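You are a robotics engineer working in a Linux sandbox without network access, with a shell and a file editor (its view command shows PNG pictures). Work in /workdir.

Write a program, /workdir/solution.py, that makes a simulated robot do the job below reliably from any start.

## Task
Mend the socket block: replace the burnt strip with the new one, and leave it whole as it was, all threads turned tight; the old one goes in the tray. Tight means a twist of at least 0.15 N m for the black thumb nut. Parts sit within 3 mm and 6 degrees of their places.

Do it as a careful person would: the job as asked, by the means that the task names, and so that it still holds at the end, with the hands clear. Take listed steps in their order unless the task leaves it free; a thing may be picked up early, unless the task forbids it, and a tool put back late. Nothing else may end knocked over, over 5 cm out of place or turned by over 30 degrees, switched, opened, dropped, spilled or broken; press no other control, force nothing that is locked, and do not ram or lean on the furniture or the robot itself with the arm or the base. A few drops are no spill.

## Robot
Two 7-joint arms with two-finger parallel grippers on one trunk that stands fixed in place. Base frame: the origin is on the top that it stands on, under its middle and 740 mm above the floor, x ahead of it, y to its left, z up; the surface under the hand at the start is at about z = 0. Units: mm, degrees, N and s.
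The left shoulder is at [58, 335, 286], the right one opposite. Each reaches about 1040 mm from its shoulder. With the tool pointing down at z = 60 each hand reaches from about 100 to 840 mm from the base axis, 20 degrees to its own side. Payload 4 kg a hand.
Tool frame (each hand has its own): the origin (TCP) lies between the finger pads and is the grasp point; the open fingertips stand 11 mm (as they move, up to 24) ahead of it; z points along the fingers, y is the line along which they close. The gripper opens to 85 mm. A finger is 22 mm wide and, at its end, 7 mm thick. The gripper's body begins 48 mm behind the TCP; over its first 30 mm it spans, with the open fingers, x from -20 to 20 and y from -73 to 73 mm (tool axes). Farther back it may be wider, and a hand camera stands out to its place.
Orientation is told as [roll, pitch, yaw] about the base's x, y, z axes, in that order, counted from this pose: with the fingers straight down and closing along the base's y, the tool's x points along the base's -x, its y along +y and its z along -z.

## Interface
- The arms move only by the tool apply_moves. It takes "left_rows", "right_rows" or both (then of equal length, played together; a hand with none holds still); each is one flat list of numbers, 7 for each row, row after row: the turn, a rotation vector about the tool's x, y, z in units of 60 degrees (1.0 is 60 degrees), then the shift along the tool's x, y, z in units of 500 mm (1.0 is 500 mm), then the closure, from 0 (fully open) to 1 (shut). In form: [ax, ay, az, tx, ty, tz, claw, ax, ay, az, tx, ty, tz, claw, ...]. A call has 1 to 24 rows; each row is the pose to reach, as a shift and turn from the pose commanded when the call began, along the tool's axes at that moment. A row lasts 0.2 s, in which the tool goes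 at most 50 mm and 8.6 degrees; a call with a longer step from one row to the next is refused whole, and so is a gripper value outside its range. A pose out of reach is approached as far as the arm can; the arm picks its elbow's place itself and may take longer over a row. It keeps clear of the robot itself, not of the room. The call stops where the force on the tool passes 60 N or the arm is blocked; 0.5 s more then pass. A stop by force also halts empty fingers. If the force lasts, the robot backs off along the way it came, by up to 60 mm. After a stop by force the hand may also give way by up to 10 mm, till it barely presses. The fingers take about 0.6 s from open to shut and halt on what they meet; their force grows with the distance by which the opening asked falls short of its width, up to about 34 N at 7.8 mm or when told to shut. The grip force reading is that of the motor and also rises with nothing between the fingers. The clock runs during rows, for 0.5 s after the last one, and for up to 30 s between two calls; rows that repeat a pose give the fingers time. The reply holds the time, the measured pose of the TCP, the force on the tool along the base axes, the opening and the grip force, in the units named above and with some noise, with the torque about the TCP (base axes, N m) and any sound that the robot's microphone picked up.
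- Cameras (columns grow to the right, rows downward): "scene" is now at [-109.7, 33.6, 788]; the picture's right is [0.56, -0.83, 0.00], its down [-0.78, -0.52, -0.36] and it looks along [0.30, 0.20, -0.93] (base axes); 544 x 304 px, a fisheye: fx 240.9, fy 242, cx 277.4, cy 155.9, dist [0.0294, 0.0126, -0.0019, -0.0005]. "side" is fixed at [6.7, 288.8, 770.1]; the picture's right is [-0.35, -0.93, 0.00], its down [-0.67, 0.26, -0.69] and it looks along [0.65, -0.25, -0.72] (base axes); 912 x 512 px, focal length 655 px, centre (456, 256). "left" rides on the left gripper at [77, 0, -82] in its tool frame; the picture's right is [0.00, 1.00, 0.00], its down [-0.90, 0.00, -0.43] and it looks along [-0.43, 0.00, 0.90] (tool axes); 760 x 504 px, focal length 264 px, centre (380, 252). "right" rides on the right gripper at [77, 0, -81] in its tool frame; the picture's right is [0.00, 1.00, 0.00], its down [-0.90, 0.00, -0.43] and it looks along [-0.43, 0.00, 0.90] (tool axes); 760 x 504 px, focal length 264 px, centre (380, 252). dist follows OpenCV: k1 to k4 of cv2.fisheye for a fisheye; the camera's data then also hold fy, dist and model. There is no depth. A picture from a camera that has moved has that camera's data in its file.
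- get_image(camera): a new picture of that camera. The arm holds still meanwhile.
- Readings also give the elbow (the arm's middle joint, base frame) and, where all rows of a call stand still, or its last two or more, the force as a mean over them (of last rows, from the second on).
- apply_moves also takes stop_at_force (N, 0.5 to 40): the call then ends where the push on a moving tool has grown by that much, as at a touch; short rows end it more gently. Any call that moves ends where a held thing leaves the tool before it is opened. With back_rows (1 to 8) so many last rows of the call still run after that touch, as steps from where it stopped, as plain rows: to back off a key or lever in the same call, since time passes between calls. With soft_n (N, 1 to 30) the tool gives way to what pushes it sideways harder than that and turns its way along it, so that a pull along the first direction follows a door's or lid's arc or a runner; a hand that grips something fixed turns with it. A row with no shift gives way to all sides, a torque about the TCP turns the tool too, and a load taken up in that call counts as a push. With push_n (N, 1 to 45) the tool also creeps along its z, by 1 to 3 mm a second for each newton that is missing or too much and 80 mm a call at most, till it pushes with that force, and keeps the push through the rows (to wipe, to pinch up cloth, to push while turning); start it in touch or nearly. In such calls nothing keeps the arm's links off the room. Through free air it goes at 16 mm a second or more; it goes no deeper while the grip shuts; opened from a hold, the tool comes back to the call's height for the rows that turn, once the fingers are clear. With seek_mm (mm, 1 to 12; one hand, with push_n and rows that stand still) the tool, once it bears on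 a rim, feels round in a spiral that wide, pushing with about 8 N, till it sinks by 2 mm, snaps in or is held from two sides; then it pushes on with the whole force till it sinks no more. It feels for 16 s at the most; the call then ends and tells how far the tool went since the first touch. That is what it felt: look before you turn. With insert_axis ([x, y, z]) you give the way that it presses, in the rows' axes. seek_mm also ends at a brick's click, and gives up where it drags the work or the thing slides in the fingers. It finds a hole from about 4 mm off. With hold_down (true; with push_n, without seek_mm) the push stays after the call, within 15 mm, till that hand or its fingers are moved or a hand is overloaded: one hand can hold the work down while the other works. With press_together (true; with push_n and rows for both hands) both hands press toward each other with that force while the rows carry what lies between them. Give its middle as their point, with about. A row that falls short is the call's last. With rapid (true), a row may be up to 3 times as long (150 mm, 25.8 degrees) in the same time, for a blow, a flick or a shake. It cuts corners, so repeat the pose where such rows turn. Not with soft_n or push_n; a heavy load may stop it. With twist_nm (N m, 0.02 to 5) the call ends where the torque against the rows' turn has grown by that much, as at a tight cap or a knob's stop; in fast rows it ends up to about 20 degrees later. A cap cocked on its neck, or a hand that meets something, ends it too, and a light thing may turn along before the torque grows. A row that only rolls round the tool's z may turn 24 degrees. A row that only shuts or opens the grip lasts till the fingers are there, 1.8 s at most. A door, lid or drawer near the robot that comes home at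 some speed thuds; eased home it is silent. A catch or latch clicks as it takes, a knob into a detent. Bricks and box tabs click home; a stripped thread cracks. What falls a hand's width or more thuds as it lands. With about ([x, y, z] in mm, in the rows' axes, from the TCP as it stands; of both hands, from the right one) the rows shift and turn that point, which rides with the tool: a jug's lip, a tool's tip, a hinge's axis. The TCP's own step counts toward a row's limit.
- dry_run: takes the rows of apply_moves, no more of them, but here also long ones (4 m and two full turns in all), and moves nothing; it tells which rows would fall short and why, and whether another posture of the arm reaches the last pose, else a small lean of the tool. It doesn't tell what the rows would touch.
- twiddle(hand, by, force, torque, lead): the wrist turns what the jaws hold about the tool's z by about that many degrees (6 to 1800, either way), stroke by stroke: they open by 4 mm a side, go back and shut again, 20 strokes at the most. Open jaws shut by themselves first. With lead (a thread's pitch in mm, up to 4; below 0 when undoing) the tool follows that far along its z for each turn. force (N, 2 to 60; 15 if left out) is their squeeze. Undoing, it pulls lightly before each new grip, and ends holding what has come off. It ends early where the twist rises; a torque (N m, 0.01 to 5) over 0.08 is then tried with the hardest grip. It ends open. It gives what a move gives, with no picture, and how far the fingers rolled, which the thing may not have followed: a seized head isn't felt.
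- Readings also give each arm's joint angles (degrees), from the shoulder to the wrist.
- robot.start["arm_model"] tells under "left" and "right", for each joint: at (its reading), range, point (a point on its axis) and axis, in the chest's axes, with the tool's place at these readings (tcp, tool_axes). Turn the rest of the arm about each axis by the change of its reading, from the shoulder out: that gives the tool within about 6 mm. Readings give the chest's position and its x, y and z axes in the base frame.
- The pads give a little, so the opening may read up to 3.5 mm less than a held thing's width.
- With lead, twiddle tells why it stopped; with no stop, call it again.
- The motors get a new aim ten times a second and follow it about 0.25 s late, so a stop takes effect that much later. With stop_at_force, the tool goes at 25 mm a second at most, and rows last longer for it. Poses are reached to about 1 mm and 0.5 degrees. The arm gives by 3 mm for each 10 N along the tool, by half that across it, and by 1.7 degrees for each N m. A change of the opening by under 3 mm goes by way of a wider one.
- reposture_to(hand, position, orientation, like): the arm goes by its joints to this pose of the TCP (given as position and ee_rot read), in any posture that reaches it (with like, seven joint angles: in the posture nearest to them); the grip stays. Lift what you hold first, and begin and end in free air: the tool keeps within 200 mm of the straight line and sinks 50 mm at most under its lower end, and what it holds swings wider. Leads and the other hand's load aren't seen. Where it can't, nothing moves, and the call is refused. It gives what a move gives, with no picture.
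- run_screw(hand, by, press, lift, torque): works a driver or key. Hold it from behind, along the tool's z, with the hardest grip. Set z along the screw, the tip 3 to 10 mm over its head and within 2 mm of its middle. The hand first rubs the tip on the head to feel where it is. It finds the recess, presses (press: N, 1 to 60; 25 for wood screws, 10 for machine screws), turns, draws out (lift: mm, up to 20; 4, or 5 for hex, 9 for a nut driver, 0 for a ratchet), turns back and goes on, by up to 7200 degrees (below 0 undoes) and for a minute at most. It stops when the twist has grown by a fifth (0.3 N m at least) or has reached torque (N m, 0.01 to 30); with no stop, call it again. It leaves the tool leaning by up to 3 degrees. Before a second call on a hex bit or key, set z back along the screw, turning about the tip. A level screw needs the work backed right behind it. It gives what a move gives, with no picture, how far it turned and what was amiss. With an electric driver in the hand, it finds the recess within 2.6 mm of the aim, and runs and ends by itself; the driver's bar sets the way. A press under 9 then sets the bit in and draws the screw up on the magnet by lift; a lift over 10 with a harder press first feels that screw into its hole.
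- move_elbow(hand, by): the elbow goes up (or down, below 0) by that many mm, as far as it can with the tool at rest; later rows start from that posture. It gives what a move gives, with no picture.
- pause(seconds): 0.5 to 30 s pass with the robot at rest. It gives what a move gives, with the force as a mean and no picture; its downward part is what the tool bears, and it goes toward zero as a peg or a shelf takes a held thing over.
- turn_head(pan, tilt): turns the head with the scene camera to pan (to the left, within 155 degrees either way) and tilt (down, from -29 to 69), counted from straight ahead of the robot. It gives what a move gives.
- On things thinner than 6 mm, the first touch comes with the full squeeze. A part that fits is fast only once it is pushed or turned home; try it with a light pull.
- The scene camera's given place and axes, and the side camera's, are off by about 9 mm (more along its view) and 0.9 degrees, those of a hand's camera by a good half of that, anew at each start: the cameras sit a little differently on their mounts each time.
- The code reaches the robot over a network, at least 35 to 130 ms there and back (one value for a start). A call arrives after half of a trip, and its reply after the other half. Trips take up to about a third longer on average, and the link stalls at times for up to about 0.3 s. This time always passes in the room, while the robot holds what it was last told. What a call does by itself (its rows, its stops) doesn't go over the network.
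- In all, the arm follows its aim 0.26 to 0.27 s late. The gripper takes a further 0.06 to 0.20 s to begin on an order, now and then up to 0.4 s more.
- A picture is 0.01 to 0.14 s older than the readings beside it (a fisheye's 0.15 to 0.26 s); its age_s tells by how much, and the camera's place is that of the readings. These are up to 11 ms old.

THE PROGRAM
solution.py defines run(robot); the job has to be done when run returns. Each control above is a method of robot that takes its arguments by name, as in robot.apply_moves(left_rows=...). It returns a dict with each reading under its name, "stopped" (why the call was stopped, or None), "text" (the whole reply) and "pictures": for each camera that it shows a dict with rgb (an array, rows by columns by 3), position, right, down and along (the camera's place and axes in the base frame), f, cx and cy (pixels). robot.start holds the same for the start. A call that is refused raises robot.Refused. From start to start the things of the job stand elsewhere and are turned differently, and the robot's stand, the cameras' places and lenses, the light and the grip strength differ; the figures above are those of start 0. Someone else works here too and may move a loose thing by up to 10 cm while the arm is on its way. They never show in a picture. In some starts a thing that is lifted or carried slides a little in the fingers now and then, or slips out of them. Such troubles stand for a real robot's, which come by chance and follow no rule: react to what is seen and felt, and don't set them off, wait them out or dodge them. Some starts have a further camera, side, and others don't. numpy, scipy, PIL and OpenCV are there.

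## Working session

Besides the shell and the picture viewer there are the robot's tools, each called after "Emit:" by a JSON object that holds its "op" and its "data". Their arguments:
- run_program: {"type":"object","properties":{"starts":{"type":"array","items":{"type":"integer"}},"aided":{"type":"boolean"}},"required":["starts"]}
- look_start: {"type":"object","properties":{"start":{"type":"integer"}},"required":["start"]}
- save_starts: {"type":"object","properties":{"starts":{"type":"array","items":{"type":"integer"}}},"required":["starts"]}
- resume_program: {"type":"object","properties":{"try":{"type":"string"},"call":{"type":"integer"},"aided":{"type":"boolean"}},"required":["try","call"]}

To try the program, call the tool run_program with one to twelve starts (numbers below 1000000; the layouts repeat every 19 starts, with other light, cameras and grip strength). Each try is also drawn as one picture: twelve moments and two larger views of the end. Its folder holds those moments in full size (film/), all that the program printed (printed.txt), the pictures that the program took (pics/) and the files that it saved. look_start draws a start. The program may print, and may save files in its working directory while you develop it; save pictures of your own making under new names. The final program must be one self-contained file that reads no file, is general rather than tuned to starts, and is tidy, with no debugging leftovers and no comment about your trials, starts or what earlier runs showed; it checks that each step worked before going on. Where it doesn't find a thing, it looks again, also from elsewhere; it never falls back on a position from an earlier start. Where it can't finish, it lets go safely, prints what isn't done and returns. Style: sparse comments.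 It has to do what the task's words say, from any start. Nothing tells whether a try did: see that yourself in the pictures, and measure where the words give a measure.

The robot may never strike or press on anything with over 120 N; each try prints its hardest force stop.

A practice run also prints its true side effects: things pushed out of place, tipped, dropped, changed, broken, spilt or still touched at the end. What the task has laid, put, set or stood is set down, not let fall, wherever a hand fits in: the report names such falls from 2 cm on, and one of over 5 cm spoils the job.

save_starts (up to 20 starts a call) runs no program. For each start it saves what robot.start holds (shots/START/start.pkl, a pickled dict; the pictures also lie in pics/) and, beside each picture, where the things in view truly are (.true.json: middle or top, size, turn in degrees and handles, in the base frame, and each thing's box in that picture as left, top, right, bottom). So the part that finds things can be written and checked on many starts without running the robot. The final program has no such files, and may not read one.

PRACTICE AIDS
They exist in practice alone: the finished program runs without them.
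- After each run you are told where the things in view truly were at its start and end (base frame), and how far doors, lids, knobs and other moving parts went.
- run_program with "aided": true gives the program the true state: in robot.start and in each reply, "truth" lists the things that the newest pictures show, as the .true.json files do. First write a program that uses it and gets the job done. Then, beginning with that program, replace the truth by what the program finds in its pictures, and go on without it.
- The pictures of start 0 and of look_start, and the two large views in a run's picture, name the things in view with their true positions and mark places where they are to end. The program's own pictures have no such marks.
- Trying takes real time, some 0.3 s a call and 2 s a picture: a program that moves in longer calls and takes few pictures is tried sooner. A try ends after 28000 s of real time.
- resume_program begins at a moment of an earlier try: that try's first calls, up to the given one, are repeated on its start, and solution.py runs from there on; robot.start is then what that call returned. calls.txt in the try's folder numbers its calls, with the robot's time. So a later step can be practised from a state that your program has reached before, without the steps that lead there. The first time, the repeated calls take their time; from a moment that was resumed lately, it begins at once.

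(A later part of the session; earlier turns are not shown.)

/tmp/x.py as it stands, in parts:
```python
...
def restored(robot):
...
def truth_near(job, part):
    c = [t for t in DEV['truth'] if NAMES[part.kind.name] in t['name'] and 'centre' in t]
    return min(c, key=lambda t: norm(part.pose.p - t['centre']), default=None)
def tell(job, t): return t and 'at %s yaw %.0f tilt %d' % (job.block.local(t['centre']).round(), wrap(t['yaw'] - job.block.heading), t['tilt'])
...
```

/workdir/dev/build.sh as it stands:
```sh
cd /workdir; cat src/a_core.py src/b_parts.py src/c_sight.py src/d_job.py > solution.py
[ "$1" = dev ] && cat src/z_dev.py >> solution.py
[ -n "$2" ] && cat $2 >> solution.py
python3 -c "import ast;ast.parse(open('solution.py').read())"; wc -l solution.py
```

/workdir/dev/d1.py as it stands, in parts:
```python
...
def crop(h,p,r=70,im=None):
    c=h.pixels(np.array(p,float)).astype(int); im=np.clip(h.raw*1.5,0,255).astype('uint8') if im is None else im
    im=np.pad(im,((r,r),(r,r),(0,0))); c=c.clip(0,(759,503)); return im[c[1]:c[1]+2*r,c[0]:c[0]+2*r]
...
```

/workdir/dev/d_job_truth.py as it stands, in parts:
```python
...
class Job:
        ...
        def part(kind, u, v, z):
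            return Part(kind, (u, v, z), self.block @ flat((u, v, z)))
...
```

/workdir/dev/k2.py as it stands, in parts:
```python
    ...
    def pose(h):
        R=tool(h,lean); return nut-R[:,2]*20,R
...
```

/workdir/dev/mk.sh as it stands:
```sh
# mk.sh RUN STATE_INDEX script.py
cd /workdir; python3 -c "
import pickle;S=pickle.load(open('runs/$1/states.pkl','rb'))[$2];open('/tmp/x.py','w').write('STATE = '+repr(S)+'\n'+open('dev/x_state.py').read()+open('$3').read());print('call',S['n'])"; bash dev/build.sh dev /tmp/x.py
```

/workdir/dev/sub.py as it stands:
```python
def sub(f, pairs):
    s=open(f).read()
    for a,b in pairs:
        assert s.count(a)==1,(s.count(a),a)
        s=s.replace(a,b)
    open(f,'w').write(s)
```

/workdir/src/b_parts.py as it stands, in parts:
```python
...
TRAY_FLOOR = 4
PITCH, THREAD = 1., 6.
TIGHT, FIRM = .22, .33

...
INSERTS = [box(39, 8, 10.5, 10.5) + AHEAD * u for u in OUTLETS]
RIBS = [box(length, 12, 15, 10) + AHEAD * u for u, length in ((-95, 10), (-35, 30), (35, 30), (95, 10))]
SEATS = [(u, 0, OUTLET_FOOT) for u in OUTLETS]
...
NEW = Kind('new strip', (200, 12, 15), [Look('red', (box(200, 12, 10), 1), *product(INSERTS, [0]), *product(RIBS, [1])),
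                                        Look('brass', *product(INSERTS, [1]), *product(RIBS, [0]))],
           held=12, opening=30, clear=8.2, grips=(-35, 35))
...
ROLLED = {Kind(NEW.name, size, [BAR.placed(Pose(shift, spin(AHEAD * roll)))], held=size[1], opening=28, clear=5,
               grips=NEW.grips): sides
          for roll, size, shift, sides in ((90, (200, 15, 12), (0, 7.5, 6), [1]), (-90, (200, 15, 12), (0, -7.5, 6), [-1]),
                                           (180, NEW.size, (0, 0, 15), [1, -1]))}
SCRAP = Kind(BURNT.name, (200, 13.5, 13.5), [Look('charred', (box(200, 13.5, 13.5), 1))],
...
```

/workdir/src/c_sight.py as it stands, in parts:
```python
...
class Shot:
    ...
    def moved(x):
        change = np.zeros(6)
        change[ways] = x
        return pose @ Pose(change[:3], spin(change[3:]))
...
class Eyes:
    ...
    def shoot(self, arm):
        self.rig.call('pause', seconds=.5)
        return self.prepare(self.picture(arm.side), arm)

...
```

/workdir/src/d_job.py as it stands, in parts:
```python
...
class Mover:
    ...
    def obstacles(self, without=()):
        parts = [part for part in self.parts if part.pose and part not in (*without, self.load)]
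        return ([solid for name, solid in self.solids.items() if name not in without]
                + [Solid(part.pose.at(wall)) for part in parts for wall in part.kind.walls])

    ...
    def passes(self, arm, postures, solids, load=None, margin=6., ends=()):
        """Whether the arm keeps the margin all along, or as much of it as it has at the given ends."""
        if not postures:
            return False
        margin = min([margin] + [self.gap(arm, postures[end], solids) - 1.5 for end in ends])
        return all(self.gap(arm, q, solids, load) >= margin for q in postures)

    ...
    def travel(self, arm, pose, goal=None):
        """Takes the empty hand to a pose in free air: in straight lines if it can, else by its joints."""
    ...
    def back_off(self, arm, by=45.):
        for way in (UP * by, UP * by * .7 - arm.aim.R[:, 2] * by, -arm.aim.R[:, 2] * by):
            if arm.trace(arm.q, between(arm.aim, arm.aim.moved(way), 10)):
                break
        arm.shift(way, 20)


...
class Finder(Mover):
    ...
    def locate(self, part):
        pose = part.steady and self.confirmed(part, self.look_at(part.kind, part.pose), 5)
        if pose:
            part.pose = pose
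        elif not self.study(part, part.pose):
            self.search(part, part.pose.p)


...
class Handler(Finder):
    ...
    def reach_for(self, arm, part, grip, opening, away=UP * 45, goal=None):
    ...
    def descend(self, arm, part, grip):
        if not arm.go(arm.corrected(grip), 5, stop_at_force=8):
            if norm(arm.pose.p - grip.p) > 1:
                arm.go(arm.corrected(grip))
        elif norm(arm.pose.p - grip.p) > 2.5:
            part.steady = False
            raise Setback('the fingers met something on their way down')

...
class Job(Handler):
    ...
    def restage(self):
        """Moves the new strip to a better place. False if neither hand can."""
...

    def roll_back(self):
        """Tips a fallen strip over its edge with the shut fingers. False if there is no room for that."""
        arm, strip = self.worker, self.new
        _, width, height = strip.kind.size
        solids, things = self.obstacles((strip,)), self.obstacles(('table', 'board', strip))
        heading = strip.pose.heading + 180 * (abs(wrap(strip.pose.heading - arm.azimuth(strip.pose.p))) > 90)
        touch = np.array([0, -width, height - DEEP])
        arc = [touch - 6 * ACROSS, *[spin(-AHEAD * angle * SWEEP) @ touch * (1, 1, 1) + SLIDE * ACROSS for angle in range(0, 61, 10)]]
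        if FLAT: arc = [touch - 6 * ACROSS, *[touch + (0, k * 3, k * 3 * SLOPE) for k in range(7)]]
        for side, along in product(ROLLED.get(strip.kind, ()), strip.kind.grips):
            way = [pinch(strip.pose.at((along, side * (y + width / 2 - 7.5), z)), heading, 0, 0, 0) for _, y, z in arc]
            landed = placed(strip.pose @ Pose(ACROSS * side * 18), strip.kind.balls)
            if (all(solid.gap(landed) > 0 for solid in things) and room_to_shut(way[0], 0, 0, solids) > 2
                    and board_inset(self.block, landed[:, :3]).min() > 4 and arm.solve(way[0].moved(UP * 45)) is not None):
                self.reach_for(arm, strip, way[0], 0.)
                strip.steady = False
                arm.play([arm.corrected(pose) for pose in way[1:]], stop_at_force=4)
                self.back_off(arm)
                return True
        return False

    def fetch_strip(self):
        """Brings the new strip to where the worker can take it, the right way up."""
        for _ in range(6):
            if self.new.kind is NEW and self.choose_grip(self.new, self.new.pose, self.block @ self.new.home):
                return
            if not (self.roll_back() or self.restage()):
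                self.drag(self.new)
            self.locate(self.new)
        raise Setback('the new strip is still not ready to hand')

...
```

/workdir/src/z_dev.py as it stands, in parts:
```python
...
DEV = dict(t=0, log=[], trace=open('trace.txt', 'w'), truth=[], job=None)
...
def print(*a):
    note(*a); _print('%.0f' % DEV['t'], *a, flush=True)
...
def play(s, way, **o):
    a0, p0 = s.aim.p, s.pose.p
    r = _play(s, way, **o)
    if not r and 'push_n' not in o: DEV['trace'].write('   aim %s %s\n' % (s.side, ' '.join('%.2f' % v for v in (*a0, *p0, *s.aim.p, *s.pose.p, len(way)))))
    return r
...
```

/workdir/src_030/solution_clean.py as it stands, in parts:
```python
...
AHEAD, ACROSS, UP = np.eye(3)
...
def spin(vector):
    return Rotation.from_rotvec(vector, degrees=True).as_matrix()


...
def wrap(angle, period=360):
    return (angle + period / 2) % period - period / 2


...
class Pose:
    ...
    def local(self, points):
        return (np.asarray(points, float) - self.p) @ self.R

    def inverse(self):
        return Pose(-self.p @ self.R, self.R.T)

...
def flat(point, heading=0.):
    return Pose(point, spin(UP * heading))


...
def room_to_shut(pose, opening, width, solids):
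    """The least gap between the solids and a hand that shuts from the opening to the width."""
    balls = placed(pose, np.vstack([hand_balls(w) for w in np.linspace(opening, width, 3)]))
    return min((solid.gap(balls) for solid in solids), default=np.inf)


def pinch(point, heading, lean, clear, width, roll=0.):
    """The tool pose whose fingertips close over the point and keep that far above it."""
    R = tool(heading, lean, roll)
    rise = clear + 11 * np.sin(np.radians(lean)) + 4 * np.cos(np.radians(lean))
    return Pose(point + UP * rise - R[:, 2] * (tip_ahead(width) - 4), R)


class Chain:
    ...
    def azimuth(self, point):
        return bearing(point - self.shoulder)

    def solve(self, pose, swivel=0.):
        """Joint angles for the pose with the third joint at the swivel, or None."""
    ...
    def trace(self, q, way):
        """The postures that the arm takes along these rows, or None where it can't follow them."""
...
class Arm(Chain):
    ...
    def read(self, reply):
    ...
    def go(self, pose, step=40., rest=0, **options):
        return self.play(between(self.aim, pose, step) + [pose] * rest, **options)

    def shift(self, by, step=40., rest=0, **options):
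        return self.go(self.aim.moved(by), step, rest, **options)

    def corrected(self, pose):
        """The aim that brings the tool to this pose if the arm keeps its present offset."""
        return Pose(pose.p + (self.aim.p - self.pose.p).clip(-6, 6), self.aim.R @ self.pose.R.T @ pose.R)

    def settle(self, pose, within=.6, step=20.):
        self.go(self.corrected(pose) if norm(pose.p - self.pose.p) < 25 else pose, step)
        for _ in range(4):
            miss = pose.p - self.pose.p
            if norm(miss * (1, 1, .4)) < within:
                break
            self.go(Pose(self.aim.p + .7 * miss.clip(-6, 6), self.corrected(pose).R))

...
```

```bash
cd /workdir && ls runs/035_start100 && cat runs/035_start100/printed.txt | head -40 && grep -n "^##" runs/035_start100/trace.txt | head -40; cat dev/tr.py; cat src/z_dev.py; cat dev/x_state.py
```

```text
calls.txt
film
film.png
log.pkl
pics
printed.txt
solution.py
states.pkl
trace.txt
785 lie 1
842 rolled at [ -1. -82.  16.] yaw 172 tilt 90
866 rolled at [ -0. -81.  16.] yaw 172 tilt 90
892 rolled at [ -0. -80.  16.] yaw 171 tilt 90
918 rolled at [ -0. -80.  16.] yaw 171 tilt 90
941 rolled at [ -0. -78.  16.] yaw 170 tilt 90
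948 Setback: the new strip is still not ready to hand.
973 rolled at [  0. -77.  16.] yaw 170 tilt 90
997 rolled at [  1. -75.  16.] yaw 169 tilt 90
1030 rolled at [  1. -72.  16.] yaw 167 tilt 90
1103 rolled at [ -2. -89.  16.] yaw -180 tilt 90
1128 rolled at [ -2. -88.  16.] yaw 179 tilt 90
1137 Setback: the new strip is still not ready to hand.
1142    STUCK at [ -2. -88.  16.] yaw 179 tilt 90
5:## 775   block [657.1  70.1  -0.1] -0.02
10:## 778   block [657.4  70.2  -0.1] -0.04
26:## 785   study new strip True [ -0.1 -47.4  10. ] 0.40 tilt 0.0 err [ 0.2  0.9 -0.1] yaw 0.3 truetilt 90
27:## 785   located new strip [ -0.1 -47.4  10. ] 0.40 tilt 0.0 err [ 0.2  0.9 -0.1] yaw 0.3 truetilt 90
28:## 785 lie 1
29:## 785 ==== fit new strip cpu 7
34:## 791   block [657.3  70.3  -0.1] -0.06
39:## 793   located new strip [  0.  -47.8  10. ] 0.40 tilt 0.0 err [ 0.2  0.6 -0.1] yaw 0.4 truetilt 90
75:## 825   study new strip True [ -0.  -81.9  10. ] -8.00 tilt 0.0 err [ 1.1  0.4 -0.1] yaw -0.0 truetilt 90
76:## 825   located new strip [ -0.  -81.9  10. ] -8.00 tilt 0.0 err [ 1.1  0.4 -0.1] yaw -0.0 truetilt 90
98:## 842 rolled at [ -1. -82.  16.] yaw 172 tilt 90
112:## 849   study new strip True [  0.2 -81.8  10. ] -8.00 tilt 0.0 err [ 1.3  0.5 -0.1] yaw -0.0 truetilt 90
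113:## 849   located new strip [  0.2 -81.8  10. ] -8.00 tilt 0.0 err [ 1.3  0.5 -0.1] yaw -0.0 truetilt 90
135:## 866 rolled at [ -0. -81.  16.] yaw 172 tilt 90
149:## 874   study new strip True [  0.2 -81.   10. ] -8.40 tilt 0.0 err [ 0.4  0.3 -0.1] yaw -0.4 truetilt 90
150:## 874   located new strip [  0.2 -81.   10. ] -8.40 tilt 0.0 err [ 0.4  0.3 -0.1] yaw -0.4 truetilt 90
170:## 892 rolled at [ -0. -80.  16.] yaw 171 tilt 90
184:## 899   study new strip True [  0.4 -80.4  10. ] -8.60 tilt 0.0 err [ 0.5 -0.1 -0.1] yaw 0.3 truetilt 90
185:## 899   located new strip [  0.4 -80.4  10. ] -8.60 tilt 0.0 err [ 0.5 -0.1 -0.1] yaw 0.3 truetilt 90
209:## 918 rolled at [ -0. -80.  16.] yaw 171 tilt 90
223:## 925   study new strip True [  0.5 -79.8  10. ] -9.00 tilt 0.0 err [ 0.7  0.5 -0.1] yaw -0.0 truetilt 90
224:## 925   located new strip [  0.5 -79.8  10. ] -9.00 tilt 0.0 err [ 0.7  0.5 -0.1] yaw -0.0 truetilt 90
242:## 941 rolled at [ -0. -78.  16.] yaw 170 tilt 90
256:## 948   study new strip True [  0.7 -78.   10. ] -9.80 tilt 0.0 err [ 0.8  0.3 -0.1] yaw 0.1 truetilt 90
257:## 948   located new strip [  0.7 -78.   10. ] -9.80 tilt 0.0 err [ 0.8  0.3 -0.1] yaw 0.1 truetilt 90
258:## 948 Setback: the new strip is still not ready to hand.
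265:## 956   block [657.1  70.3  -0.1] -0.10
270:## 959   located new strip [  1.  -78.1  10. ] -9.80 tilt 0.0 err [ 0.9  0.2 -0.1] yaw 0.1 truetilt 90
290:## 973 rolled at [  0. -77.  16.] yaw 170 tilt 90
304:## 980   study new strip True [  1.1 -77.1  10. ] -10.20 tilt 0.0 err [ 1.1  0.2 -0.1] yaw -0.3 truetilt 90
305:## 980   located new strip [  1.1 -77.1  10. ] -10.20 tilt 0.0 err [ 1.1  0.2 -0.1] yaw -0.3 truetilt 90
327:## 997 rolled at [  1. -75.  16.] yaw 169 tilt 90
342:## 1008   study new strip True [  1.5 -75.   10. ] -11.30 tilt 0.0 err [ 0.4  0.3 -0.1] yaw -0.4 truetilt 90
343:## 1008   located new strip [  1.5 -75.   10. ] -11.30 tilt 0.0 err [ 0.4  0.3 -0.1] yaw -0.4 truetilt 90
365:## 1030 rolled at [  1. -72.  16.] yaw 167 tilt 90
380:## 1039   study new strip True [  2.2 -72.2  10. ] -12.70 tilt 0.0 err [ 1.1  0.1 -0.1] yaw 0.2 truetilt 90
381:## 1039   located new strip [  2.2 -72.2  10. ] -12.70 tilt 0.0 err [ 1.1  0.1 -0.1] yaw 0.2 truetilt 90
384:## 1049   fetch left [734.4 -19.   39.2] -12.77 lean 20.00 37.00 to [734.1 -19.8  39.2]
410:## 1070   touch -0.74
432:## 1083   study new strip True [ -0.7 -89.8  10. ] 0.40 tilt 0.0 err [ 1.2 -0.4 -0.1] yaw 0.3 truetilt 90
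import sys,re
f,a,b=sys.argv[1],float(sys.argv[2]),float(sys.argv[3]); skip=sys.argv[4] if len(sys.argv)>4 else 'XXX'; t=0; out=[]
for l in open(f'/workdir/runs/{f}/trace.txt'):
    l=l.rstrip(); m=re.match(r'\d+ ([\d.]+) [lr] ',l)
    if m: t=float(m[1])
    if not a<=t<=b or l.startswith('   aim') or re.search(skip,l): continue
    l=re.sub(r'stopped in row (\d+) \(\w+ hand\): (.{0,28})[^;]*;[^;]*?( pop| snap)?$',r'STOP\1 \2\3',l); l=l.replace("'stop_at_force'",'F').replace(', ',' ').replace('np.float64','')
    if l.startswith('   held') and out: out[-1]+=' H'+l[l.find('err')+3:].replace('truetilt','t').replace('yaw','y')
    else: out.append(l)
print('\n'.join(o[:210] for o in out))


# DEV instrumentation
import pickle, sys, time, traceback
np.set_printoptions(precision=1, suppress=True, linewidth=220)
DEV = dict(t=0, log=[], trace=open('trace.txt', 'w'), truth=[], job=None)
NAMES = {'thumb nut': 'thumb nut', 'cover': 'block cover', 'outlet': 'white outlet', 'new strip': 'new strip', 'burnt strip': 'burnt strip', 'tray': 'tray'}
def note(*a):
    line = ' '.join(['%.0f' % DEV['t']] + [('%.2f' % v if isinstance(v, float) else str(v)) for v in a])
    DEV['trace'].write('## ' + line + '\n'); DEV['trace'].flush()
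_print = print
def print(*a):
    note(*a); _print('%.0f' % DEV['t'], *a, flush=True)
def stack():
    names, fr = [], sys._getframe(2)
    while fr:
        if fr.f_code.co_name not in ('wrapped', 'play', 'go', 'attempt', 'run', 'shift', 'shoot', '<module>', 'ask', 'picture', 'push') and fr.f_globals is globals(): names.append(fr.f_code.co_name)
        fr = fr.f_back
    return names
def true_of(kind, pose):
    c = [t for t in DEV['truth'] if NAMES.get(kind.name, '?') in t['name'] and 'centre' in t]
    if not c: return ''
    mid = pose.at(UP * kind.size[2] / 2); t = min(c, key=lambda t: norm(mid - t['centre']))
    return 'err %s yaw %.1f truetilt %s' % ((mid - t['centre']) @ flat((0, 0, 0), DEV['job'].block.heading).R, wrap(pose.heading - t['yaw'], kind.period), t.get('tilt'))
def hook(cls, name, after):
    inner = getattr(cls, name)
    def wrapped(self, *a, **k):
        r = inner(self, *a, **k); after(self, r, *a, **k); return r
    setattr(cls, name, wrapped)
class Spy:
    def __init__(self, robot): self._r, self.n = robot, 0
    def __getattr__(self, name):
        f = getattr(self._r, name)
        if name in ('start', 'Refused'): return f
        def wrapped(**k):
            r = f(**k); self.n += 1; job = DEV['job']; names = stack()
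            if 'truth' in r and name == 'get_image': DEV['truth'] = r['truth']
            if name == 'get_image':
                DEV['log'].append(dict(tag=' '.join(names), cam=k['camera'], truth=[t for t in r.get('truth', []) if 'centre' in t], n=self.n,
                                       arms={a.side: (a.pose.p, a.pose.R, a.q, a.width) for a in job.rig.arms}, mounts={a.side: (m.p, m.R) for a, m in job.eyes.mounts.items()},
                                       held=job.load and (job.load.kind.name, job.held.p, job.held.R), block=job.block and (job.block.p, job.block.heading)))
                pickle.dump(DEV['log'], open('log.pkl', 'wb'))
                DEV['trace'].write('%d picture %d %s\n' % (self.n, len(DEV['log']) - 1, names[:4])); return r
            if name == 'pause': DEV['t'] = r['t']; return r
            DEV['t'] = r['t']; DEV['last'] = r; side = k.get('hand') or ('right' if 'right_rows' in k else 'left' if 'left_rows' in k else job.worker.side)
            DEV['trace'].write('%d %.1f %s %s %s p%s w%.1f g%.0f f%s tq%s %s %s\n' % (self.n, r['t'], side[0], '<'.join(names[1:4]), {a: b for a, b in k.items() if 'rows' not in a and a not in ('hand', 'position', 'orientation', 'like', 'insert_axis')} or '', r[side + '_position'], r[side + '_gripper_width'], r[side + '_finger_force'], r.get(side + '_mean force', r[side + '_wrist_force']), r[side + '_wrist_torque'], r['stopped'] or '', r.get('heard') or ''))
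            if job.load and 'truth' in r:
                DEV['truth'] = r['truth']; T = Pose(r[job.carrier.side + '_position'], Rotation.from_euler('xyz', r[job.carrier.side + '_ee_rot'], degrees=True).as_matrix() @ LEVEL)
                DEV['trace'].write('   held %s %s\n' % (job.load.kind.name, true_of(job.load.kind, T @ job.held)))
            DEV['trace'].flush()
            if r.get('heard'): note('  heard', r['heard'], names[1:4])
            if 'seek_mm' in k: note('  seek', r['stopped'], r[side + '_position'], [l for l in r['text'].split('\n') if 'touch' in l or 'seek' in l])
            return r
        return wrapped
_init = Job.__init__
def init(self, robot): DEV['job'] = self; _init(self, robot if isinstance(robot, Spy) else Spy(robot))
Job.__init__ = init
_attempt = Job.attempt
def attempt(self, step, *a, **k):
    P = lambda p: p and (p.p.tolist(), p.R.tolist())
    DEV.setdefault('states', []).append(dict(n=self.rig.robot.n, block=P(self.block), leaflet=P(self.eyes.leaflet), worker=self.worker.side, snaps=self.rig.snaps, holding=self.holding,
        mounts={a.side: P(m) for a, m in self.eyes.mounts.items()}, parts=[(P(p.pose), P(p.spot), p.steady) for p in self.parts],
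        start={k: v for k, v in self.rig.robot.start.items() if k in ('arm_model', 'chest position', 'chest axes')}))
    pickle.dump(DEV['states'], open('states.pkl', 'wb'))
    note('====', getattr(step, '__name__', ''), a[0].kind.name if a else '', 'cpu %.0f' % time.process_time()); return _attempt(self, step, *a, **k)
Job.attempt = attempt
def loc(job, p): return job.block.local(p.p), round(wrap(p.heading - job.block.heading), 1), 'tilt %.1f' % p.tilt
hook(Finder, 'locate', lambda s, r, part: note('  located', part.kind.name, *loc(s, part.pose), true_of(part.kind, part.pose)))
hook(Finder, 'study', lambda s, r, part, guess: note('  study', part.kind.name, r, *loc(s, part.pose if r else guess), true_of(part.kind, part.pose) if r else ''))
hook(Finder, 'move_block', lambda s, r, b: note('  block', b.p, b.heading))
hook(Eyes, 'calibrate', lambda s, r, arm, *a: note('  mount', s.mounts[arm].p, rotvec(s.mounts[arm].R)))
hook(Finder, 'look_round', lambda s, r: note('  leaflet', s.eyes.leaflet and loc(s, s.eyes.leaflet)))
hook(Job, 'lay_out', lambda s, r: note('  spots', *[s.block.local(p.spot.p).round() for p in s.parts if p.spot]))
hook(Job, 'plan_fetch', lambda s, r: r and note('  fetch', r[0].side, r[1].p, facing(r[1]), 'lean', np.degrees(np.arccos(-r[1].R[2, 2])), r[3], 'to', r[-1].p))
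hook(Job, 'tighten', lambda s, r, *a: note('  twist', float(r), 'heading %.0f' % facing(s.worker.pose), s.worker.width))
hook(Handler, 'touch_down', lambda s, r, *a: note('  touch', float(r)))
_lower = Handler.put_in
def lower(s, end, *a):
    try: return _lower(s, end, *a)
    finally: note('  seat', (s.worker.pose.p - end.p) @ s.block.R)
Handler.put_in = lower
hook(Arm, 'press', lambda s, r, *a, **k: note('  press', a, k, float(r), s.pose.p))
_confirm = confirm
def confirm(kind, shots, guess, ways=LYING):
    r = _confirm(kind, shots, guess, ways)
    DEV['trace'].write('   confirm %s %s ways%s moved %s sure %.2f\n' % (kind.name, stack()[:3], ways, r[0].p - guess.p, r[1])); return r
_check = Handler.check_hold
def check(s, arm):
    before = s.held
    try: return _check(s, arm)
    finally: note('  hold', s.load.kind.name, true_of(s.load.kind, arm.pose @ before), 'changed', s.held.p - before.p, rotvec(before.R.T @ s.held.R))
Handler.check_hold = check
_play = Arm.play
def play(s, way, **o):
    a0, p0 = s.aim.p, s.pose.p
    r = _play(s, way, **o)
    if not r and 'push_n' not in o: DEV['trace'].write('   aim %s %s\n' % (s.side, ' '.join('%.2f' % v for v in (*a0, *p0, *s.aim.p, *s.pose.p, len(way)))))
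    return r
Arm.play = play
_way = Handler.lowest_way
def lowest(s, arm, q, start, end, load, *a):
    r = _way(s, arm, q, start, end, load, *a)
    if r and s.load and s.load.kind.long is None: note('  way', s.load.kind.name, *['(%d,%d,%d)' % (*s.block.local((p @ s.held).p)[:2].round(), round(placed(p, load)[:, 2].min() - 4)) for p in r])
    return r
Handler.lowest_way = lowest
hook(Handler, 'plan_rescue', lambda s, r, part: r and note('  rescue', 'tilt %.0f' % part.pose.tilt, 'grip', s.block.local(r[0].p), 'head %.0f lean %.0f open %.0f' % (facing(r[0]) - s.block.heading, angle_about(r[0].R[:, 1], -UP, r[0].R[:, 2]), r[2]), 'end', s.block.local(r[3].p), 'head %.0f lean %.0f' % (facing(r[3]) - s.block.heading, angle_about(r[3].R[:, 1], -UP, r[3].R[:, 2])), 'left %.0f' % (r[3] @ r[0].inverse() @ part.pose).tilt, 'cpu %.0f' % time.process_time()))

class Resumed:
    def __init__(s, r):
        s.r = r; s.Refused = r.Refused
        s.start = {**r.pause(seconds=.5), **STATE['start'], 'pictures': {c: r.get_image(camera=c)['pictures'][c] for c in ('left', 'right')}}
    def __getattr__(s, n): return getattr(s.r, n)
def restored(robot):
    P = lambda p: p and Pose(p[0], np.array(p[1]))
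    job = Job(Resumed(robot)); job.block = B = P(STATE['block'])
    job.worker, job.helper = sorted(job.rig.arms, key=lambda a: a.side != STATE['worker']); job.share_work(); job.move_block(B)
    job.eyes.leaflet = L = P(STATE['leaflet']); job.solids['leaflet'] = Solid(L.at(LEAFLET.corners), 8)
    job.eyes.mounts = {a: P(STATE['mounts'][a.side]) for a in job.rig.arms}; job.rig.snaps = STATE['snaps']
    for part, (pose, spot, steady) in zip(job.parts, STATE['parts']): part.pose, part.spot, part.steady = P(pose), P(spot), steady
    def bare(points): l = B.local(points); return (l[..., 1] < 330) & (l[..., 1] > -240) & ~((np.abs(l[..., 0] + 135) < 80) & (np.abs(l[..., 1] - 35) < 48)) & ~((np.abs(l[..., 0]) < 162) & (np.abs(l[..., 1]) < 40))
    job.bare = bare
    return job
def truth_near(job, part):
    c = [t for t in DEV['truth'] if NAMES[part.kind.name] in t['name'] and 'centre' in t]
    return min(c, key=lambda t: norm(part.pose.p - t['centre']), default=None)
def tell(job, t): return t and 'at %s yaw %.0f tilt %d' % (job.block.local(t['centre']).round(), wrap(t['yaw'] - job.block.heading), t['tilt'])
def drop(job, part, u, v, z, turn=0):
    """Takes the part and lets it fall from that place (bottom height z)."""
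    arm = job.worker; target = job.block @ flat((u, v, z), turn)
    job.take(part, target); end = job.tool_for(part.kind, job.held, target)
    top = max(end.p[2], arm.pose.p[2] + 66 - part.pose.p[2])
    arm.go(arm.corrected(Pose((*arm.pose.p[:2], top), arm.pose.R)), 15); arm.go(Pose((*end.p[:2], top), end.R), 25); arm.go(arm.corrected(end), 5, stop_at_force=3)
    arm.opening = part.kind.held + 8; arm.play([arm.aim] * 3)
```

```bash
cd /workdir && python3 dev/tr.py 035_start100 825 868 "confirm" | head -60
```

```text
38 829.8 l travel<reach_for<roll_back  p[618.9 -26.2 84.6] w0.0 g29 f[0.0 0.0 -0.1] tq[0.0 0.01 0.01]
39 830.7 l settle<reach_for<roll_back  p[619.7 -28.7 60.1] w0.0 g30 f[-0.2 -0.1 -0.3] tq[-0.01 -0.04 -0.01]
40 831.5 l settle<reach_for<roll_back  p[619.7 -27.6 59.8] w0.0 g30 f[1.3 -0.2 0.6] tq[0.0 0.02 0.04]
42 picture 9 ['reach_for' 'roll_back' 'rb' 'fetch_strip']
43 834.3 l descend<reach_for<roll_back {F: 8} p[619.9 -27.2 43.5] w0.0 g30 f[0.4 0.1 0.3] tq[0.03 0.0 0.01]
44 835.0 l descend<reach_for<roll_back  p[619.6 -28.3 41.7] w0.0 g29 f[0.5 -0.6 -0.5] tq[0.0 0.01 -0.03]
45 837.1 l roll_back<rb<fetch_strip {F: 4} p[622.5 -6.0 51.4] w0.0 g30 f[0.0 -0.4 -0.2] tq[-0.01 -0.03 0.0]
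46 838.3 l back_off<roll_back<rb  p[623.0 -6.2 97.3] w0.0 g30 f[-0.4 -0.1 0.0] tq[-0.04 0.01 0.02]
47 839.7 l grip<view<rb  p[623.1 -6.4 97.5] w85.2 g0 f[0.01 -0.09 -0.21] tq[-0.01 0.0 0.01]
48 840.9 l travel<view<rb  p[676.4 -13.6 143.2] w85.2 g0 f[-0.1 -0.4 0.7] tq[0.01 0.03 0.02]
50 picture 10 ['view' 'rb' 'fetch_strip' 'fit']
## 842 rolled at [ -1. -82.  16.] yaw 172 tilt 90
51 843.5 l travel<view<look_at  p[636.1 -10.2 154.7] w85.2 g0 f[-0.7 0.3 -0.5] tq[0.01 -0.05 -0.04]
53 picture 11 ['view' 'look_at' 'study' 'locate']
54 847.5 l travel<view<look_at  p[627.8 -69.6 151.6] w85.2 g0 f[0.2 0.8 0.0] tq[-0.04 0.04 -0.04]
56 picture 12 ['view' 'look_at' 'study' 'locate']
## 849   study new strip True [  0.2 -81.8  10. ] -8.00 tilt 0.0 err [ 1.3  0.5 -0.1] yaw -0.0 truetilt 90
## 849   located new strip [  0.2 -81.8  10. ] -8.00 tilt 0.0 err [ 1.3  0.5 -0.1] yaw -0.0 truetilt 90
57 853.2 l travel<reach_for<roll_back  p[617.2 -27.4 83.7] w0.1 g28 f[-0.9 -0.1 -0.6] tq[0.0 0.02 -0.02]
58 854.1 l settle<reach_for<roll_back  p[620.8 -26.6 61.1] w0.1 g28 f[-0.5 -0.7 -0.1] tq[0.02 0.01 0.0]
59 854.9 l settle<reach_for<roll_back  p[620.2 -27.4 60.7] w0.1 g28 f[-0.6 0.7 0.3] tq[0.04 0.01 0.01]
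61 picture 13 ['reach_for' 'roll_back' 'rb' 'fetch_strip']
62 857.6 l descend<reach_for<roll_back {F: 8} p[619.7 -28.6 42.3] w0.1 g27 f[0.0 0.1 0.7] tq[-0.04 0.03 0.0]
63 858.4 l descend<reach_for<roll_back  p[619.9 -26.7 42.4] w0.1 g28 f[0.6 -0.3 0.3] tq[0.01 0.0 0.0]
64 860.4 l roll_back<rb<fetch_strip {F: 4} p[623.8 -5.9 52.0] w0.1 g28 f[-0.4 0.0 0.4] tq[0.01 -0.02 -0.02]
65 861.6 l back_off<roll_back<rb  p[623.9 -6.3 97.2] w0.1 g28 f[-0.3 -0.5 0.1] tq[0.01 0.02 0.01]
66 863.1 l grip<view<rb  p[624.2 -5.9 97.0] w85.2 g0 f[-0.11 0.32 0.11] tq[0.0 0.04 0.0]
67 864.5 l travel<view<rb  p[677.7 -12.7 143.5] w85.2 g0 f[-0.6 -0.3 0.3] tq[0.05 0.01 -0.01]
69 picture 14 ['view' 'rb' 'fetch_strip' 'fit']
## 866 rolled at [ -0. -81.  16.] yaw 172 tilt 90
70 867.1 l travel<view<look_at  p[636.7 -8.6 155.2] w85.2 g0 f[-0.6 0.6 -0.3] tq[-0.05 0.01 0.03]
72 picture 15 ['view' 'look_at' 'study' 'locate']
```

```bash
cd /workdir && wc -l runs/035_start100/calls.txt && sed -n '545,556p' runs/035_start100/calls.txt | cut -c1-120
cat > dev/x_roll2.py <<'EOF'


def run(robot):
    job = restored(robot); part = job.new; part.pose = job.block @ flat((0, -82, 10), -8); part.steady = False
    arm = job.worker
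    job.locate(part); print('lie', part.lies.index(part.kind))
    for mode, h, slope in (('outer', 7, .5), ('pad', 7, .5), ('sides', 7, .5), ('pad', 9.5, .3), ('sides', 9.5, .3)):
        if part.kind is NEW: break
        side = ROLLED[part.kind][0]; pose = part.pose
        heading = pose.heading + 180 * (abs(wrap(pose.heading - arm.azimuth(pose.p))) > 90)
        off, opening, along, turn = {'outer': (-7.5, 0., -35, 0), 'pad': (30, 60., -35, 0), 'sides': (-11, 62., 0, 90)}[mode]
        def at(y, z): return pinch(pose.at((along, side * (y - 7.5 + off), z)), heading + turn, 0, 0, opening)
        way = [at(-5, h), at(2, h), *[at(2 + k * 2, h + k * 2 * slope) for k in range(1, int(11 / slope / 2) + 1)]]
        arm.opening = opening
        job.travel(arm, way[0].moved(UP * 60)); arm.settle(way[0].moved(UP * 18), .7); job.descend(arm, part, way[0])
        arm.play([arm.corrected(p) for p in way[1:]], stop_at_force=4); job.back_off(arm)
        part.steady = False; job.locate(part)
        print(mode, h, slope, 'lie', part.lies.index(part.kind), tell(job, truth_near(job, part)))
        if part.kind is not NEW and job.block.local(part.pose.p)[1] > -70: job.restage(); job.locate(part); print('restaged', tell(job, truth_near(job, part)))
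EOF
bash dev/mk.sh 028_start100 10 dev/x_roll2.py
```

```text
768 runs/035_start100/calls.txt
545 821.5 s apply_moves
546 822.6 s pause
547 822.6 s get_image
548 823.8 s apply_moves
549 825.0 s pause
550 825.1 s get_image
551 829.8 s apply_moves
552 830.7 s apply_moves
553 831.5 s apply_moves
554 832.5 s pause
555 832.6 s get_image
556 834.3 s apply_moves
call 416
2069 solution.py
```

Emit:
{"op": "resume_program", "data": {"try": "035_start100", "call": 550, "aided": true}}

```text
start 100: the program crashed; ended at 867 s after 29 calls; force stops 0; side effects: xb neutral is still touched; picture: runs/036_start100/film.png
truly, at the start (base frame, mm): new strip middle [828.0, -73.0, 18.0], turned 180.0 degrees; orange block cover middle [655.0, 70.0, 30.0], turned 180.0 degrees; white outlet middle [725.0, 70.0, 43.0], turned 180.0 degrees; white outlet middle [655.0, 70.0, 43.0], turned 180.0 degrees; white outlet middle [585.0, 70.0, 43.0], turned 180.0 degrees; black thumb nut middle [786.0, 70.0, 49.0], turned -180.0 degrees; black thumb nut middle [524.0, 70.0, 49.0], turned -180.0 degrees; tray top [372.0, -68.0, 14.0], turned 0.0 degrees; tray middle [372.0, -68.0, 21.0], turned -180.0 degrees; socket block leaflet middle [573.0, -285.0, 133.0], turned -171.0 degrees; plywood repair board middle [655.0, 10.0, 8.0], turned -180.0 degrees; grey socket block base middle [630.0, 92.0, 32.0], turned 180.0 degrees
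truly, at the end (base frame, mm): blue contact strip middle [657.0, 55.0, 25.0], turned 180.0 degrees; new strip middle [658.0, -4.0, 16.0], turned 169.0 degrees; orange block cover middle [655.0, 290.0, 12.0], turned -180.0 degrees; white outlet middle [725.0, 198.0, 9.0], turned -179.0 degrees; white outlet middle [656.0, 199.0, 9.0], turned -180.0 degrees; white outlet middle [585.0, 198.0, 9.0], turned -180.0 degrees; black thumb nut middle [785.0, 190.0, 8.0], turned -126.0 degrees; black thumb nut middle [526.0, 199.0, 8.0], turned -82.0 degrees; burnt strip middle [373.0, -70.0, 22.0], turned -180.0 degrees; tray top [373.0, -68.0, 14.0], turned 0.0 degrees; plywood repair board middle [656.0, 10.0, 8.0], turned -180.0 degrees; grey socket block base middle [632.0, 92.0, 32.0], turned 180.0 degrees; tray middle [373.0, -68.0, 21.0], turned -180.0 degrees; socket block leaflet middle [573.0, -285.0, 133.0], turned -171.0 degrees
836 lie 1
858 outer 7 0.5 lie 1 at [  1. -74.  16.] yaw 169 tilt 90
Traceback (most recent call last):
  File "solution.py", line 2065, in run
    job.travel(arm, way[0].moved(UP * 60)); arm.settle(way[0].moved(UP * 18), .7); job.descend(arm, part, way[0])
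                                                                                   ~~~~~~~~~~~^^^^^^^^^^^^^^^^^^^
  File "solution.py", line 1245, in descend
    raise Setback('the fingers met something on their way down')
<run_path>.Setback: the fingers met something on their way down
```

```bash
cd /workdir && cat > dev/x_roll2.py <<'EOF'


def run(robot):
    job = restored(robot); part = job.new; part.pose = job.block @ flat((0, -82, 10), -8); part.steady = False
    arm = job.worker
    job.locate(part); print('lie', part.lies.index(part.kind))
    for mode, h, slope in (('pad', 7, .7), ('sides', 7, .7), ('outer', 7, 1.)):
        if part.kind is NEW: break
        side = ROLLED[part.kind][0]; pose = part.pose
        heading = pose.heading + 180 * (abs(wrap(pose.heading - arm.azimuth(pose.p))) > 90)
        off, opening, along, turn = {'outer': (-7.5, 0., -35, 0), 'pad': (18, 36., -35, 0), 'sides': (-11, 62., 0, 90)}[mode]
        def at(y, z): return pinch(pose.at((along, side * (y - 7.5 + off), z)), heading + turn, 0, 0, opening)
        way = [at(-5, h), at(-1, h), at(2, h), *[at(2 + k * 2 / slope, h + k * 2) for k in range(1, 7)]]
        arm.opening = opening
        job.travel(arm, way[0].moved(UP * 60)); arm.settle(way[0].moved(UP * 18), .7); job.descend(arm, part, way[0])
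        job.eyes.shoot(arm)
        way = [arm.corrected(p) for p in way[1:]]; seen = []
        for p in way:
            arm.play([p]); DEV['truth'] = DEV['last'].get('truth', []); t = truth_near(job, part)
            seen.append(t and (job.block.local(t['centre'])[1:].round(1).tolist(), t['tilt']))
        print(seen)
        job.back_off(arm)
        part.steady = False; job.locate(part)
        print(mode, h, slope, 'lie', part.lies.index(part.kind), tell(job, truth_near(job, part)))
        if part.kind is not NEW and job.block.local(part.pose.p)[1] > -76: job.restage(); job.locate(part); print('restaged', tell(job, truth_near(job, part)))
EOF
bash dev/mk.sh 028_start100 10 dev/x_roll2.py
```

```text
call 416
2075 solution.py
```

Emit:
{"op": "resume_program", "data": {"try": "035_start100", "call": 550, "aided": true}}

```text
start 100: the program ran to its end; ended at 968 s after 105 calls; force stops 0; side effects: none; picture: runs/037_start100/film.png
truly, at the start (base frame, mm): new strip middle [828.0, -73.0, 18.0], turned 180.0 degrees; orange block cover middle [655.0, 70.0, 30.0], turned 180.0 degrees; white outlet middle [725.0, 70.0, 43.0], turned 180.0 degrees; white outlet middle [655.0, 70.0, 43.0], turned 180.0 degrees; white outlet middle [585.0, 70.0, 43.0], turned 180.0 degrees; black thumb nut middle [786.0, 70.0, 49.0], turned -180.0 degrees; black thumb nut middle [524.0, 70.0, 49.0], turned -180.0 degrees; tray top [372.0, -68.0, 14.0], turned 0.0 degrees; tray middle [372.0, -68.0, 21.0], turned -180.0 degrees; socket block leaflet middle [573.0, -285.0, 133.0], turned -171.0 degrees; plywood repair board middle [655.0, 10.0, 8.0], turned -180.0 degrees; grey socket block base middle [630.0, 92.0, 32.0], turned 180.0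 degrees
truly, at the end (base frame, mm): blue contact strip middle [656.0, 56.0, 26.0], turned 180.0 degrees; new strip middle [657.0, -7.0, 16.0], turned 179.0 degrees; orange block cover middle [655.0, 290.0, 12.0], turned -180.0 degrees; white outlet middle [725.0, 198.0, 9.0], turned -179.0 degrees; white outlet middle [656.0, 199.0, 9.0], turned -180.0 degrees; white outlet middle [585.0, 198.0, 9.0], turned -180.0 degrees; black thumb nut middle [785.0, 190.0, 8.0], turned -126.0 degrees; black thumb nut middle [526.0, 199.0, 8.0], turned -82.0 degrees; burnt strip middle [373.0, -70.0, 22.0], turned -180.0 degrees; tray top [373.0, -68.0, 14.0], turned 0.0 degrees; plywood repair board middle [656.0, 10.0, 8.0], turned -180.0 degrees; grey socket block base middle [632.0, 92.0, 32.0], turned 180.0 degrees; socket block leaflet middle [573.0, -285.0, 133.0], turned -171.0 degrees; tray middle [373.0, -68.0, 21.0], turned -180.0 degrees
835 lie 1
854 [([-82.1, 16.1], 90), ([-80.1, 16.1], 90), ([-77.1, 16.1], 90), ([-75.1, 16.1], 90), ([-75.1, 16.1], 90), ([-75.1, 16.1], 90), ([-75.1, 16.1], 90), ([-75.1, 16.1], 90)]
864 pad 7 0.7 lie 1 at [ -0. -75.  16.] yaw 169 tilt 90
904 restaged at [ -0. -90.  16.] yaw -180 tilt 90
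926 [([-90.1, 16.1], 90), ([-88.1, 16.1], 90), ([-85.1, 16.1], 90), ([-82.1, 16.1], 90), ([-81.1, 16.1], 90), ([-81.1, 16.1], 90), ([-81.1, 16.1], 90), ([-81.1, 16.1], 90)]
938 sides 7 0.7 lie 1 at [ -0. -81.  16.] yaw -180 tilt 90
958 [([-81.1, 16.1], 90), ([-80.1, 16.1], 90), ([-78.1, 16.1], 90), ([-77.1, 16.1], 90), ([-77.1, 16.1], 90), ([-77.1, 16.1], 90), ([-77.1, 16.1], 90), ([-77.1, 16.1], 90)]
968 outer 7 1.0 lie 1 at [ -0. -77.  16.] yaw 179 tilt 90
```

```bash
cd /workdir && cat dev/sub.py && python3 - <<'EOF'
import re,sys
sys.path.insert(0,'dev')
from sub import sub
s=open('src/d_job.py').read()
a=s.index('    def roll_back(self):'); b=s.index('    def fetch_strip(self):')
new='''    def plan_righting(self, pose):
        """For a strip on its side: a pinch of a rib's ends and the way from it that tips it onto its foot; or None."""
        arm, solids = self.worker, self.obstacles((self.new,))
        for side, along in product(ROLLED.get(self.new.kind, ()), NEW.grips):
            near, grip = (pinch(pose.at((along, -side * v, 0)), pose.heading - 90 * side, 0, 2, RIB) for v in (18, 13))
            edge = pose @ Pose(ACROSS * side * 9)
            way = [edge @ Pose(UP * 3, spin(-AHEAD * side * turn)) @ edge.inverse() @ grip for turn in range(0, 63, 6)]
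            if all(room_to_shut(step, RIB + 20, RIB, solids) > 0 for step in (near, grip, *way[::5])):
                q = arm.solve(near.moved(UP * 45))
                postures = q is not None and arm.trace(q, [near, *way, way[-1].moved(UP * 45)])
                if self.passes(arm, postures, solids, margin=-6):
                    return near, grip, way
        return None

    def right_strip(self):
        """Stands a fallen strip up again. False if there is no room for that where it lies."""
        arm, plan = self.worker, self.plan_righting(self.new.pose)
        if plan is None:
            return False
        near, grip, way = plan
        self.reach_for(arm, self.new, near, RIB + 20.)
        self.new.steady = False
        arm.go(arm.corrected(grip), 2)
        arm.grip(0.)
        if abs(arm.width - RIB) < 4:
            arm.play([arm.corrected(step) for step in way], stop_at_force=8)
            arm.shift(-UP * 8, 2, stop_at_force=2)
        arm.grip(RIB + 20.)
        self.back_off(arm)
        return True

'''
s=s[:a]+new+s[b:]
s=s.replace('self.roll_back() or','self.right_strip() or')
open('src/d_job.py','w').write(s)
sub('src/b_parts.py',[("PITCH, THREAD = 1., 6.\n","PITCH, THREAD, RIB = 1., 6., 30.\n"),
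("((-95, 10), (-35, 30), (35, 30), (95, 10))","((-95, 10), (-35, RIB), (35, RIB), (95, 10))"),
("(180, NEW.size, (0, 0, 15), [1, -1])","(180, NEW.size, (0, 0, 15), [])")])
EOF
cat > dev/x_roll2.py <<'EOF'


def run(robot):
    job = restored(robot); part = job.new; part.pose = job.block @ flat((0, -82, 10), -8); part.steady = False
    job.locate(part); print('lie', part.lies.index(part.kind))
    print(job.right_strip())
    job.locate(part); print('lie', part.lies.index(part.kind), tell(job, truth_near(job, part)))
EOF
bash dev/mk.sh 028_start100 10 dev/x_roll2.py
```

```text
def sub(f, pairs):
    s=open(f).read()
    for a,b in pairs:
        assert s.count(a)==1,(s.count(a),a)
        s=s.replace(a,b)
    open(f,'w').write(s)
call 416
2067 solution.py
```

Emit:
{"op": "resume_program", "data": {"try": "035_start100", "call": 550, "aided": true}}

```text
start 100: the program crashed; ended at 851 s after 18 calls; force stops 0; side effects: xb live is still touched; picture: runs/038_start100/film.png
truly, at the start (base frame, mm): new strip middle [828.0, -73.0, 18.0], turned 180.0 degrees; orange block cover middle [655.0, 70.0, 30.0], turned 180.0 degrees; white outlet middle [725.0, 70.0, 43.0], turned 180.0 degrees; white outlet middle [655.0, 70.0, 43.0], turned 180.0 degrees; white outlet middle [585.0, 70.0, 43.0], turned 180.0 degrees; black thumb nut middle [786.0, 70.0, 49.0], turned -180.0 degrees; black thumb nut middle [524.0, 70.0, 49.0], turned -180.0 degrees; tray top [372.0, -68.0, 14.0], turned 0.0 degrees; tray middle [372.0, -68.0, 21.0], turned -180.0 degrees; socket block leaflet middle [573.0, -285.0, 133.0], turned -171.0 degrees; plywood repair board middle [655.0, 10.0, 8.0], turned -180.0 degrees; grey socket block base middle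 [630.0, 92.0, 32.0], turned 180.0 degrees
truly, at the end (base frame, mm): blue contact strip middle [656.0, 55.0, 26.0], turned 180.0 degrees; new strip middle [656.0, -12.0, 16.0], turned 172.0 degrees; orange block cover middle [655.0, 290.0, 12.0], turned -180.0 degrees; white outlet middle [725.0, 198.0, 9.0], turned -179.0 degrees; white outlet middle [656.0, 199.0, 9.0], turned -180.0 degrees; white outlet middle [585.0, 198.0, 9.0], turned -180.0 degrees; black thumb nut middle [785.0, 190.0, 8.0], turned -126.0 degrees; black thumb nut middle [526.0, 199.0, 8.0], turned -82.0 degrees; burnt strip middle [373.0, -70.0, 22.0], turned -180.0 degrees; tray top [373.0, -68.0, 14.0], turned 0.0 degrees; plywood repair board middle [656.0, 10.0, 8.0], turned -180.0 degrees; grey socket block base middle [632.0, 92.0, 32.0], turned 180.0 degrees; tray middle [373.0, -68.0, 21.0], turned -180.0 degrees; socket block leaflet middle [573.0, -285.0, 133.0], turned -171.0 degrees
838 lie 1
Traceback (most recent call last):
  File "solution.py", line 2066, in run
    print(job.right_strip())
          ~~~~~~~~~~~~~~~^^
  File "solution.py", line 1648, in right_strip
    self.reach_for(arm, self.new, near, RIB + 20.)
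    ~~~~~~~~~~~~~~^^^^^^^^^^^^^^^^^^^^^^^^^^^^^^^^
  File "solution.py", line 1237, in reach_for
    self.descend(arm, part, grip)
    ~~~~~~~~~~~~^^^^^^^^^^^^^^^^^
  File "solution.py", line 1245, in descend
    raise Setback('the fingers met something on their way down')
<run_path>.Setback: the fingers met something on their way down
```

```bash
cd /workdir && python3 dev/tr.py 038_start100 830 868 "confirm" | tail -12; ls runs/038_start100/film | tail -3
```

```text
4 830.4 l travel<view<look_at  p[636.6 -9.7 161.2] w84.7 g0 f[0.4 -0.4 0.2] tq[-0.04 0.0 -0.01]
6 picture 0 ['view' 'look_at' 'study' 'locate']
7 836.6 l travel<view<look_at  p[628.5 -68.4 158.2] w84.7 g0 f[0.1 0.0 -0.2] tq[0.04 -0.03 0.01]
9 picture 1 ['view' 'look_at' 'study' 'locate']
## 838   study new strip True [ -0.1 -81.8  10. ] -8.00 tilt 0.0 err [ 1.   0.3 -0.1] yaw 0.0 truetilt 90
## 838   located new strip [ -0.1 -81.8  10. ] -8.00 tilt 0.0 err [ 1.   0.3 -0.1] yaw 0.0 truetilt 90
## 838 lie 1
10 846.5 l travel<reach_for<right_strip  p[619.8 -24.9 82.5] w49.9 g0 f[-1.0 -0.1 0.7] tq[0.01 0.0 -0.01]
11 847.4 l settle<reach_for<right_strip  p[619.2 -25.3 56.1] w49.9 g0 f[-0.7 0.2 -0.5] tq[-0.01 -0.01 -0.01]
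12 848.2 l settle<reach_for<right_strip  p[620.6 -24.8 54.1] w49.9 g0 f[-0.4 0.4 -0.6] tq[0.03 0.02 0.01]
14 picture 2 ['reach_for' 'right_strip']
15 851.3 l descend<reach_for<right_strip {F: 8} p[620.2 -25.0 42.9] w49.9 g0 f[0.6 -0.6 0.4] tq[0.03 -0.02 -0.01] STOP4 the force on the tool change
09_851s.png
10_851s.png
11_851s.png
```

View /workdir/runs/038_start100/film.png

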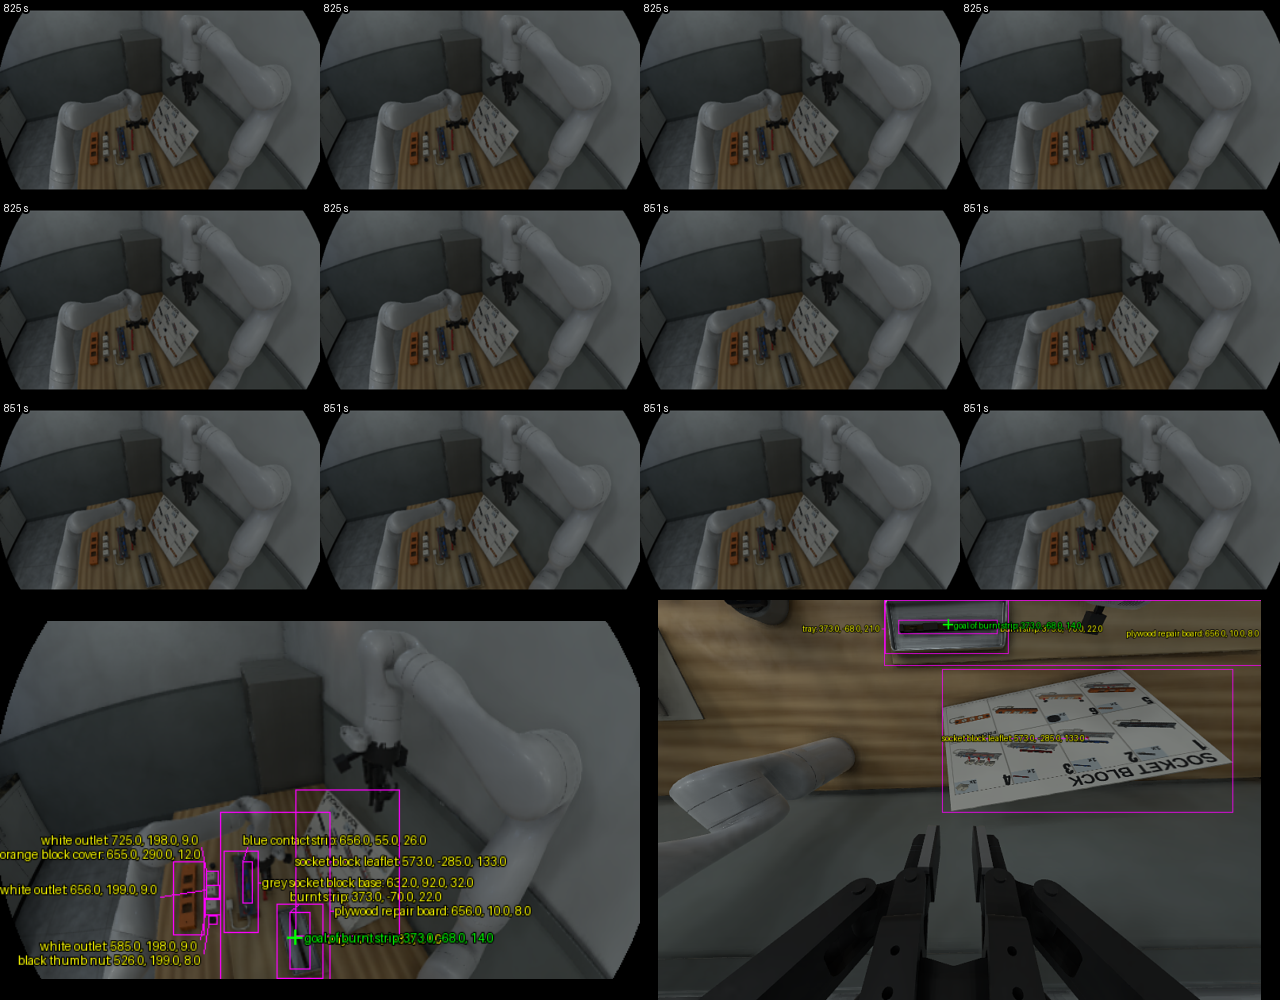

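```bash
cd /workdir && ls runs/038_start100/pics | tail; python3 -c "
from PIL import Image
import glob
f=sorted(glob.glob('runs/038_start100/pics/*left.png'))
im=Image.open(f[-1]); print(f[-1]); im.crop((130,130,630,400)).resize((1250,675),Image.LANCZOS).save('pics/m.png')"
```

```text
605_left.json
605_left.png
606_right.json
606_right.png
612_left.json
612_left.png
615_left.json
615_left.png
620_left.json
620_left.png
runs/038_start100/pics/620_left.png
```

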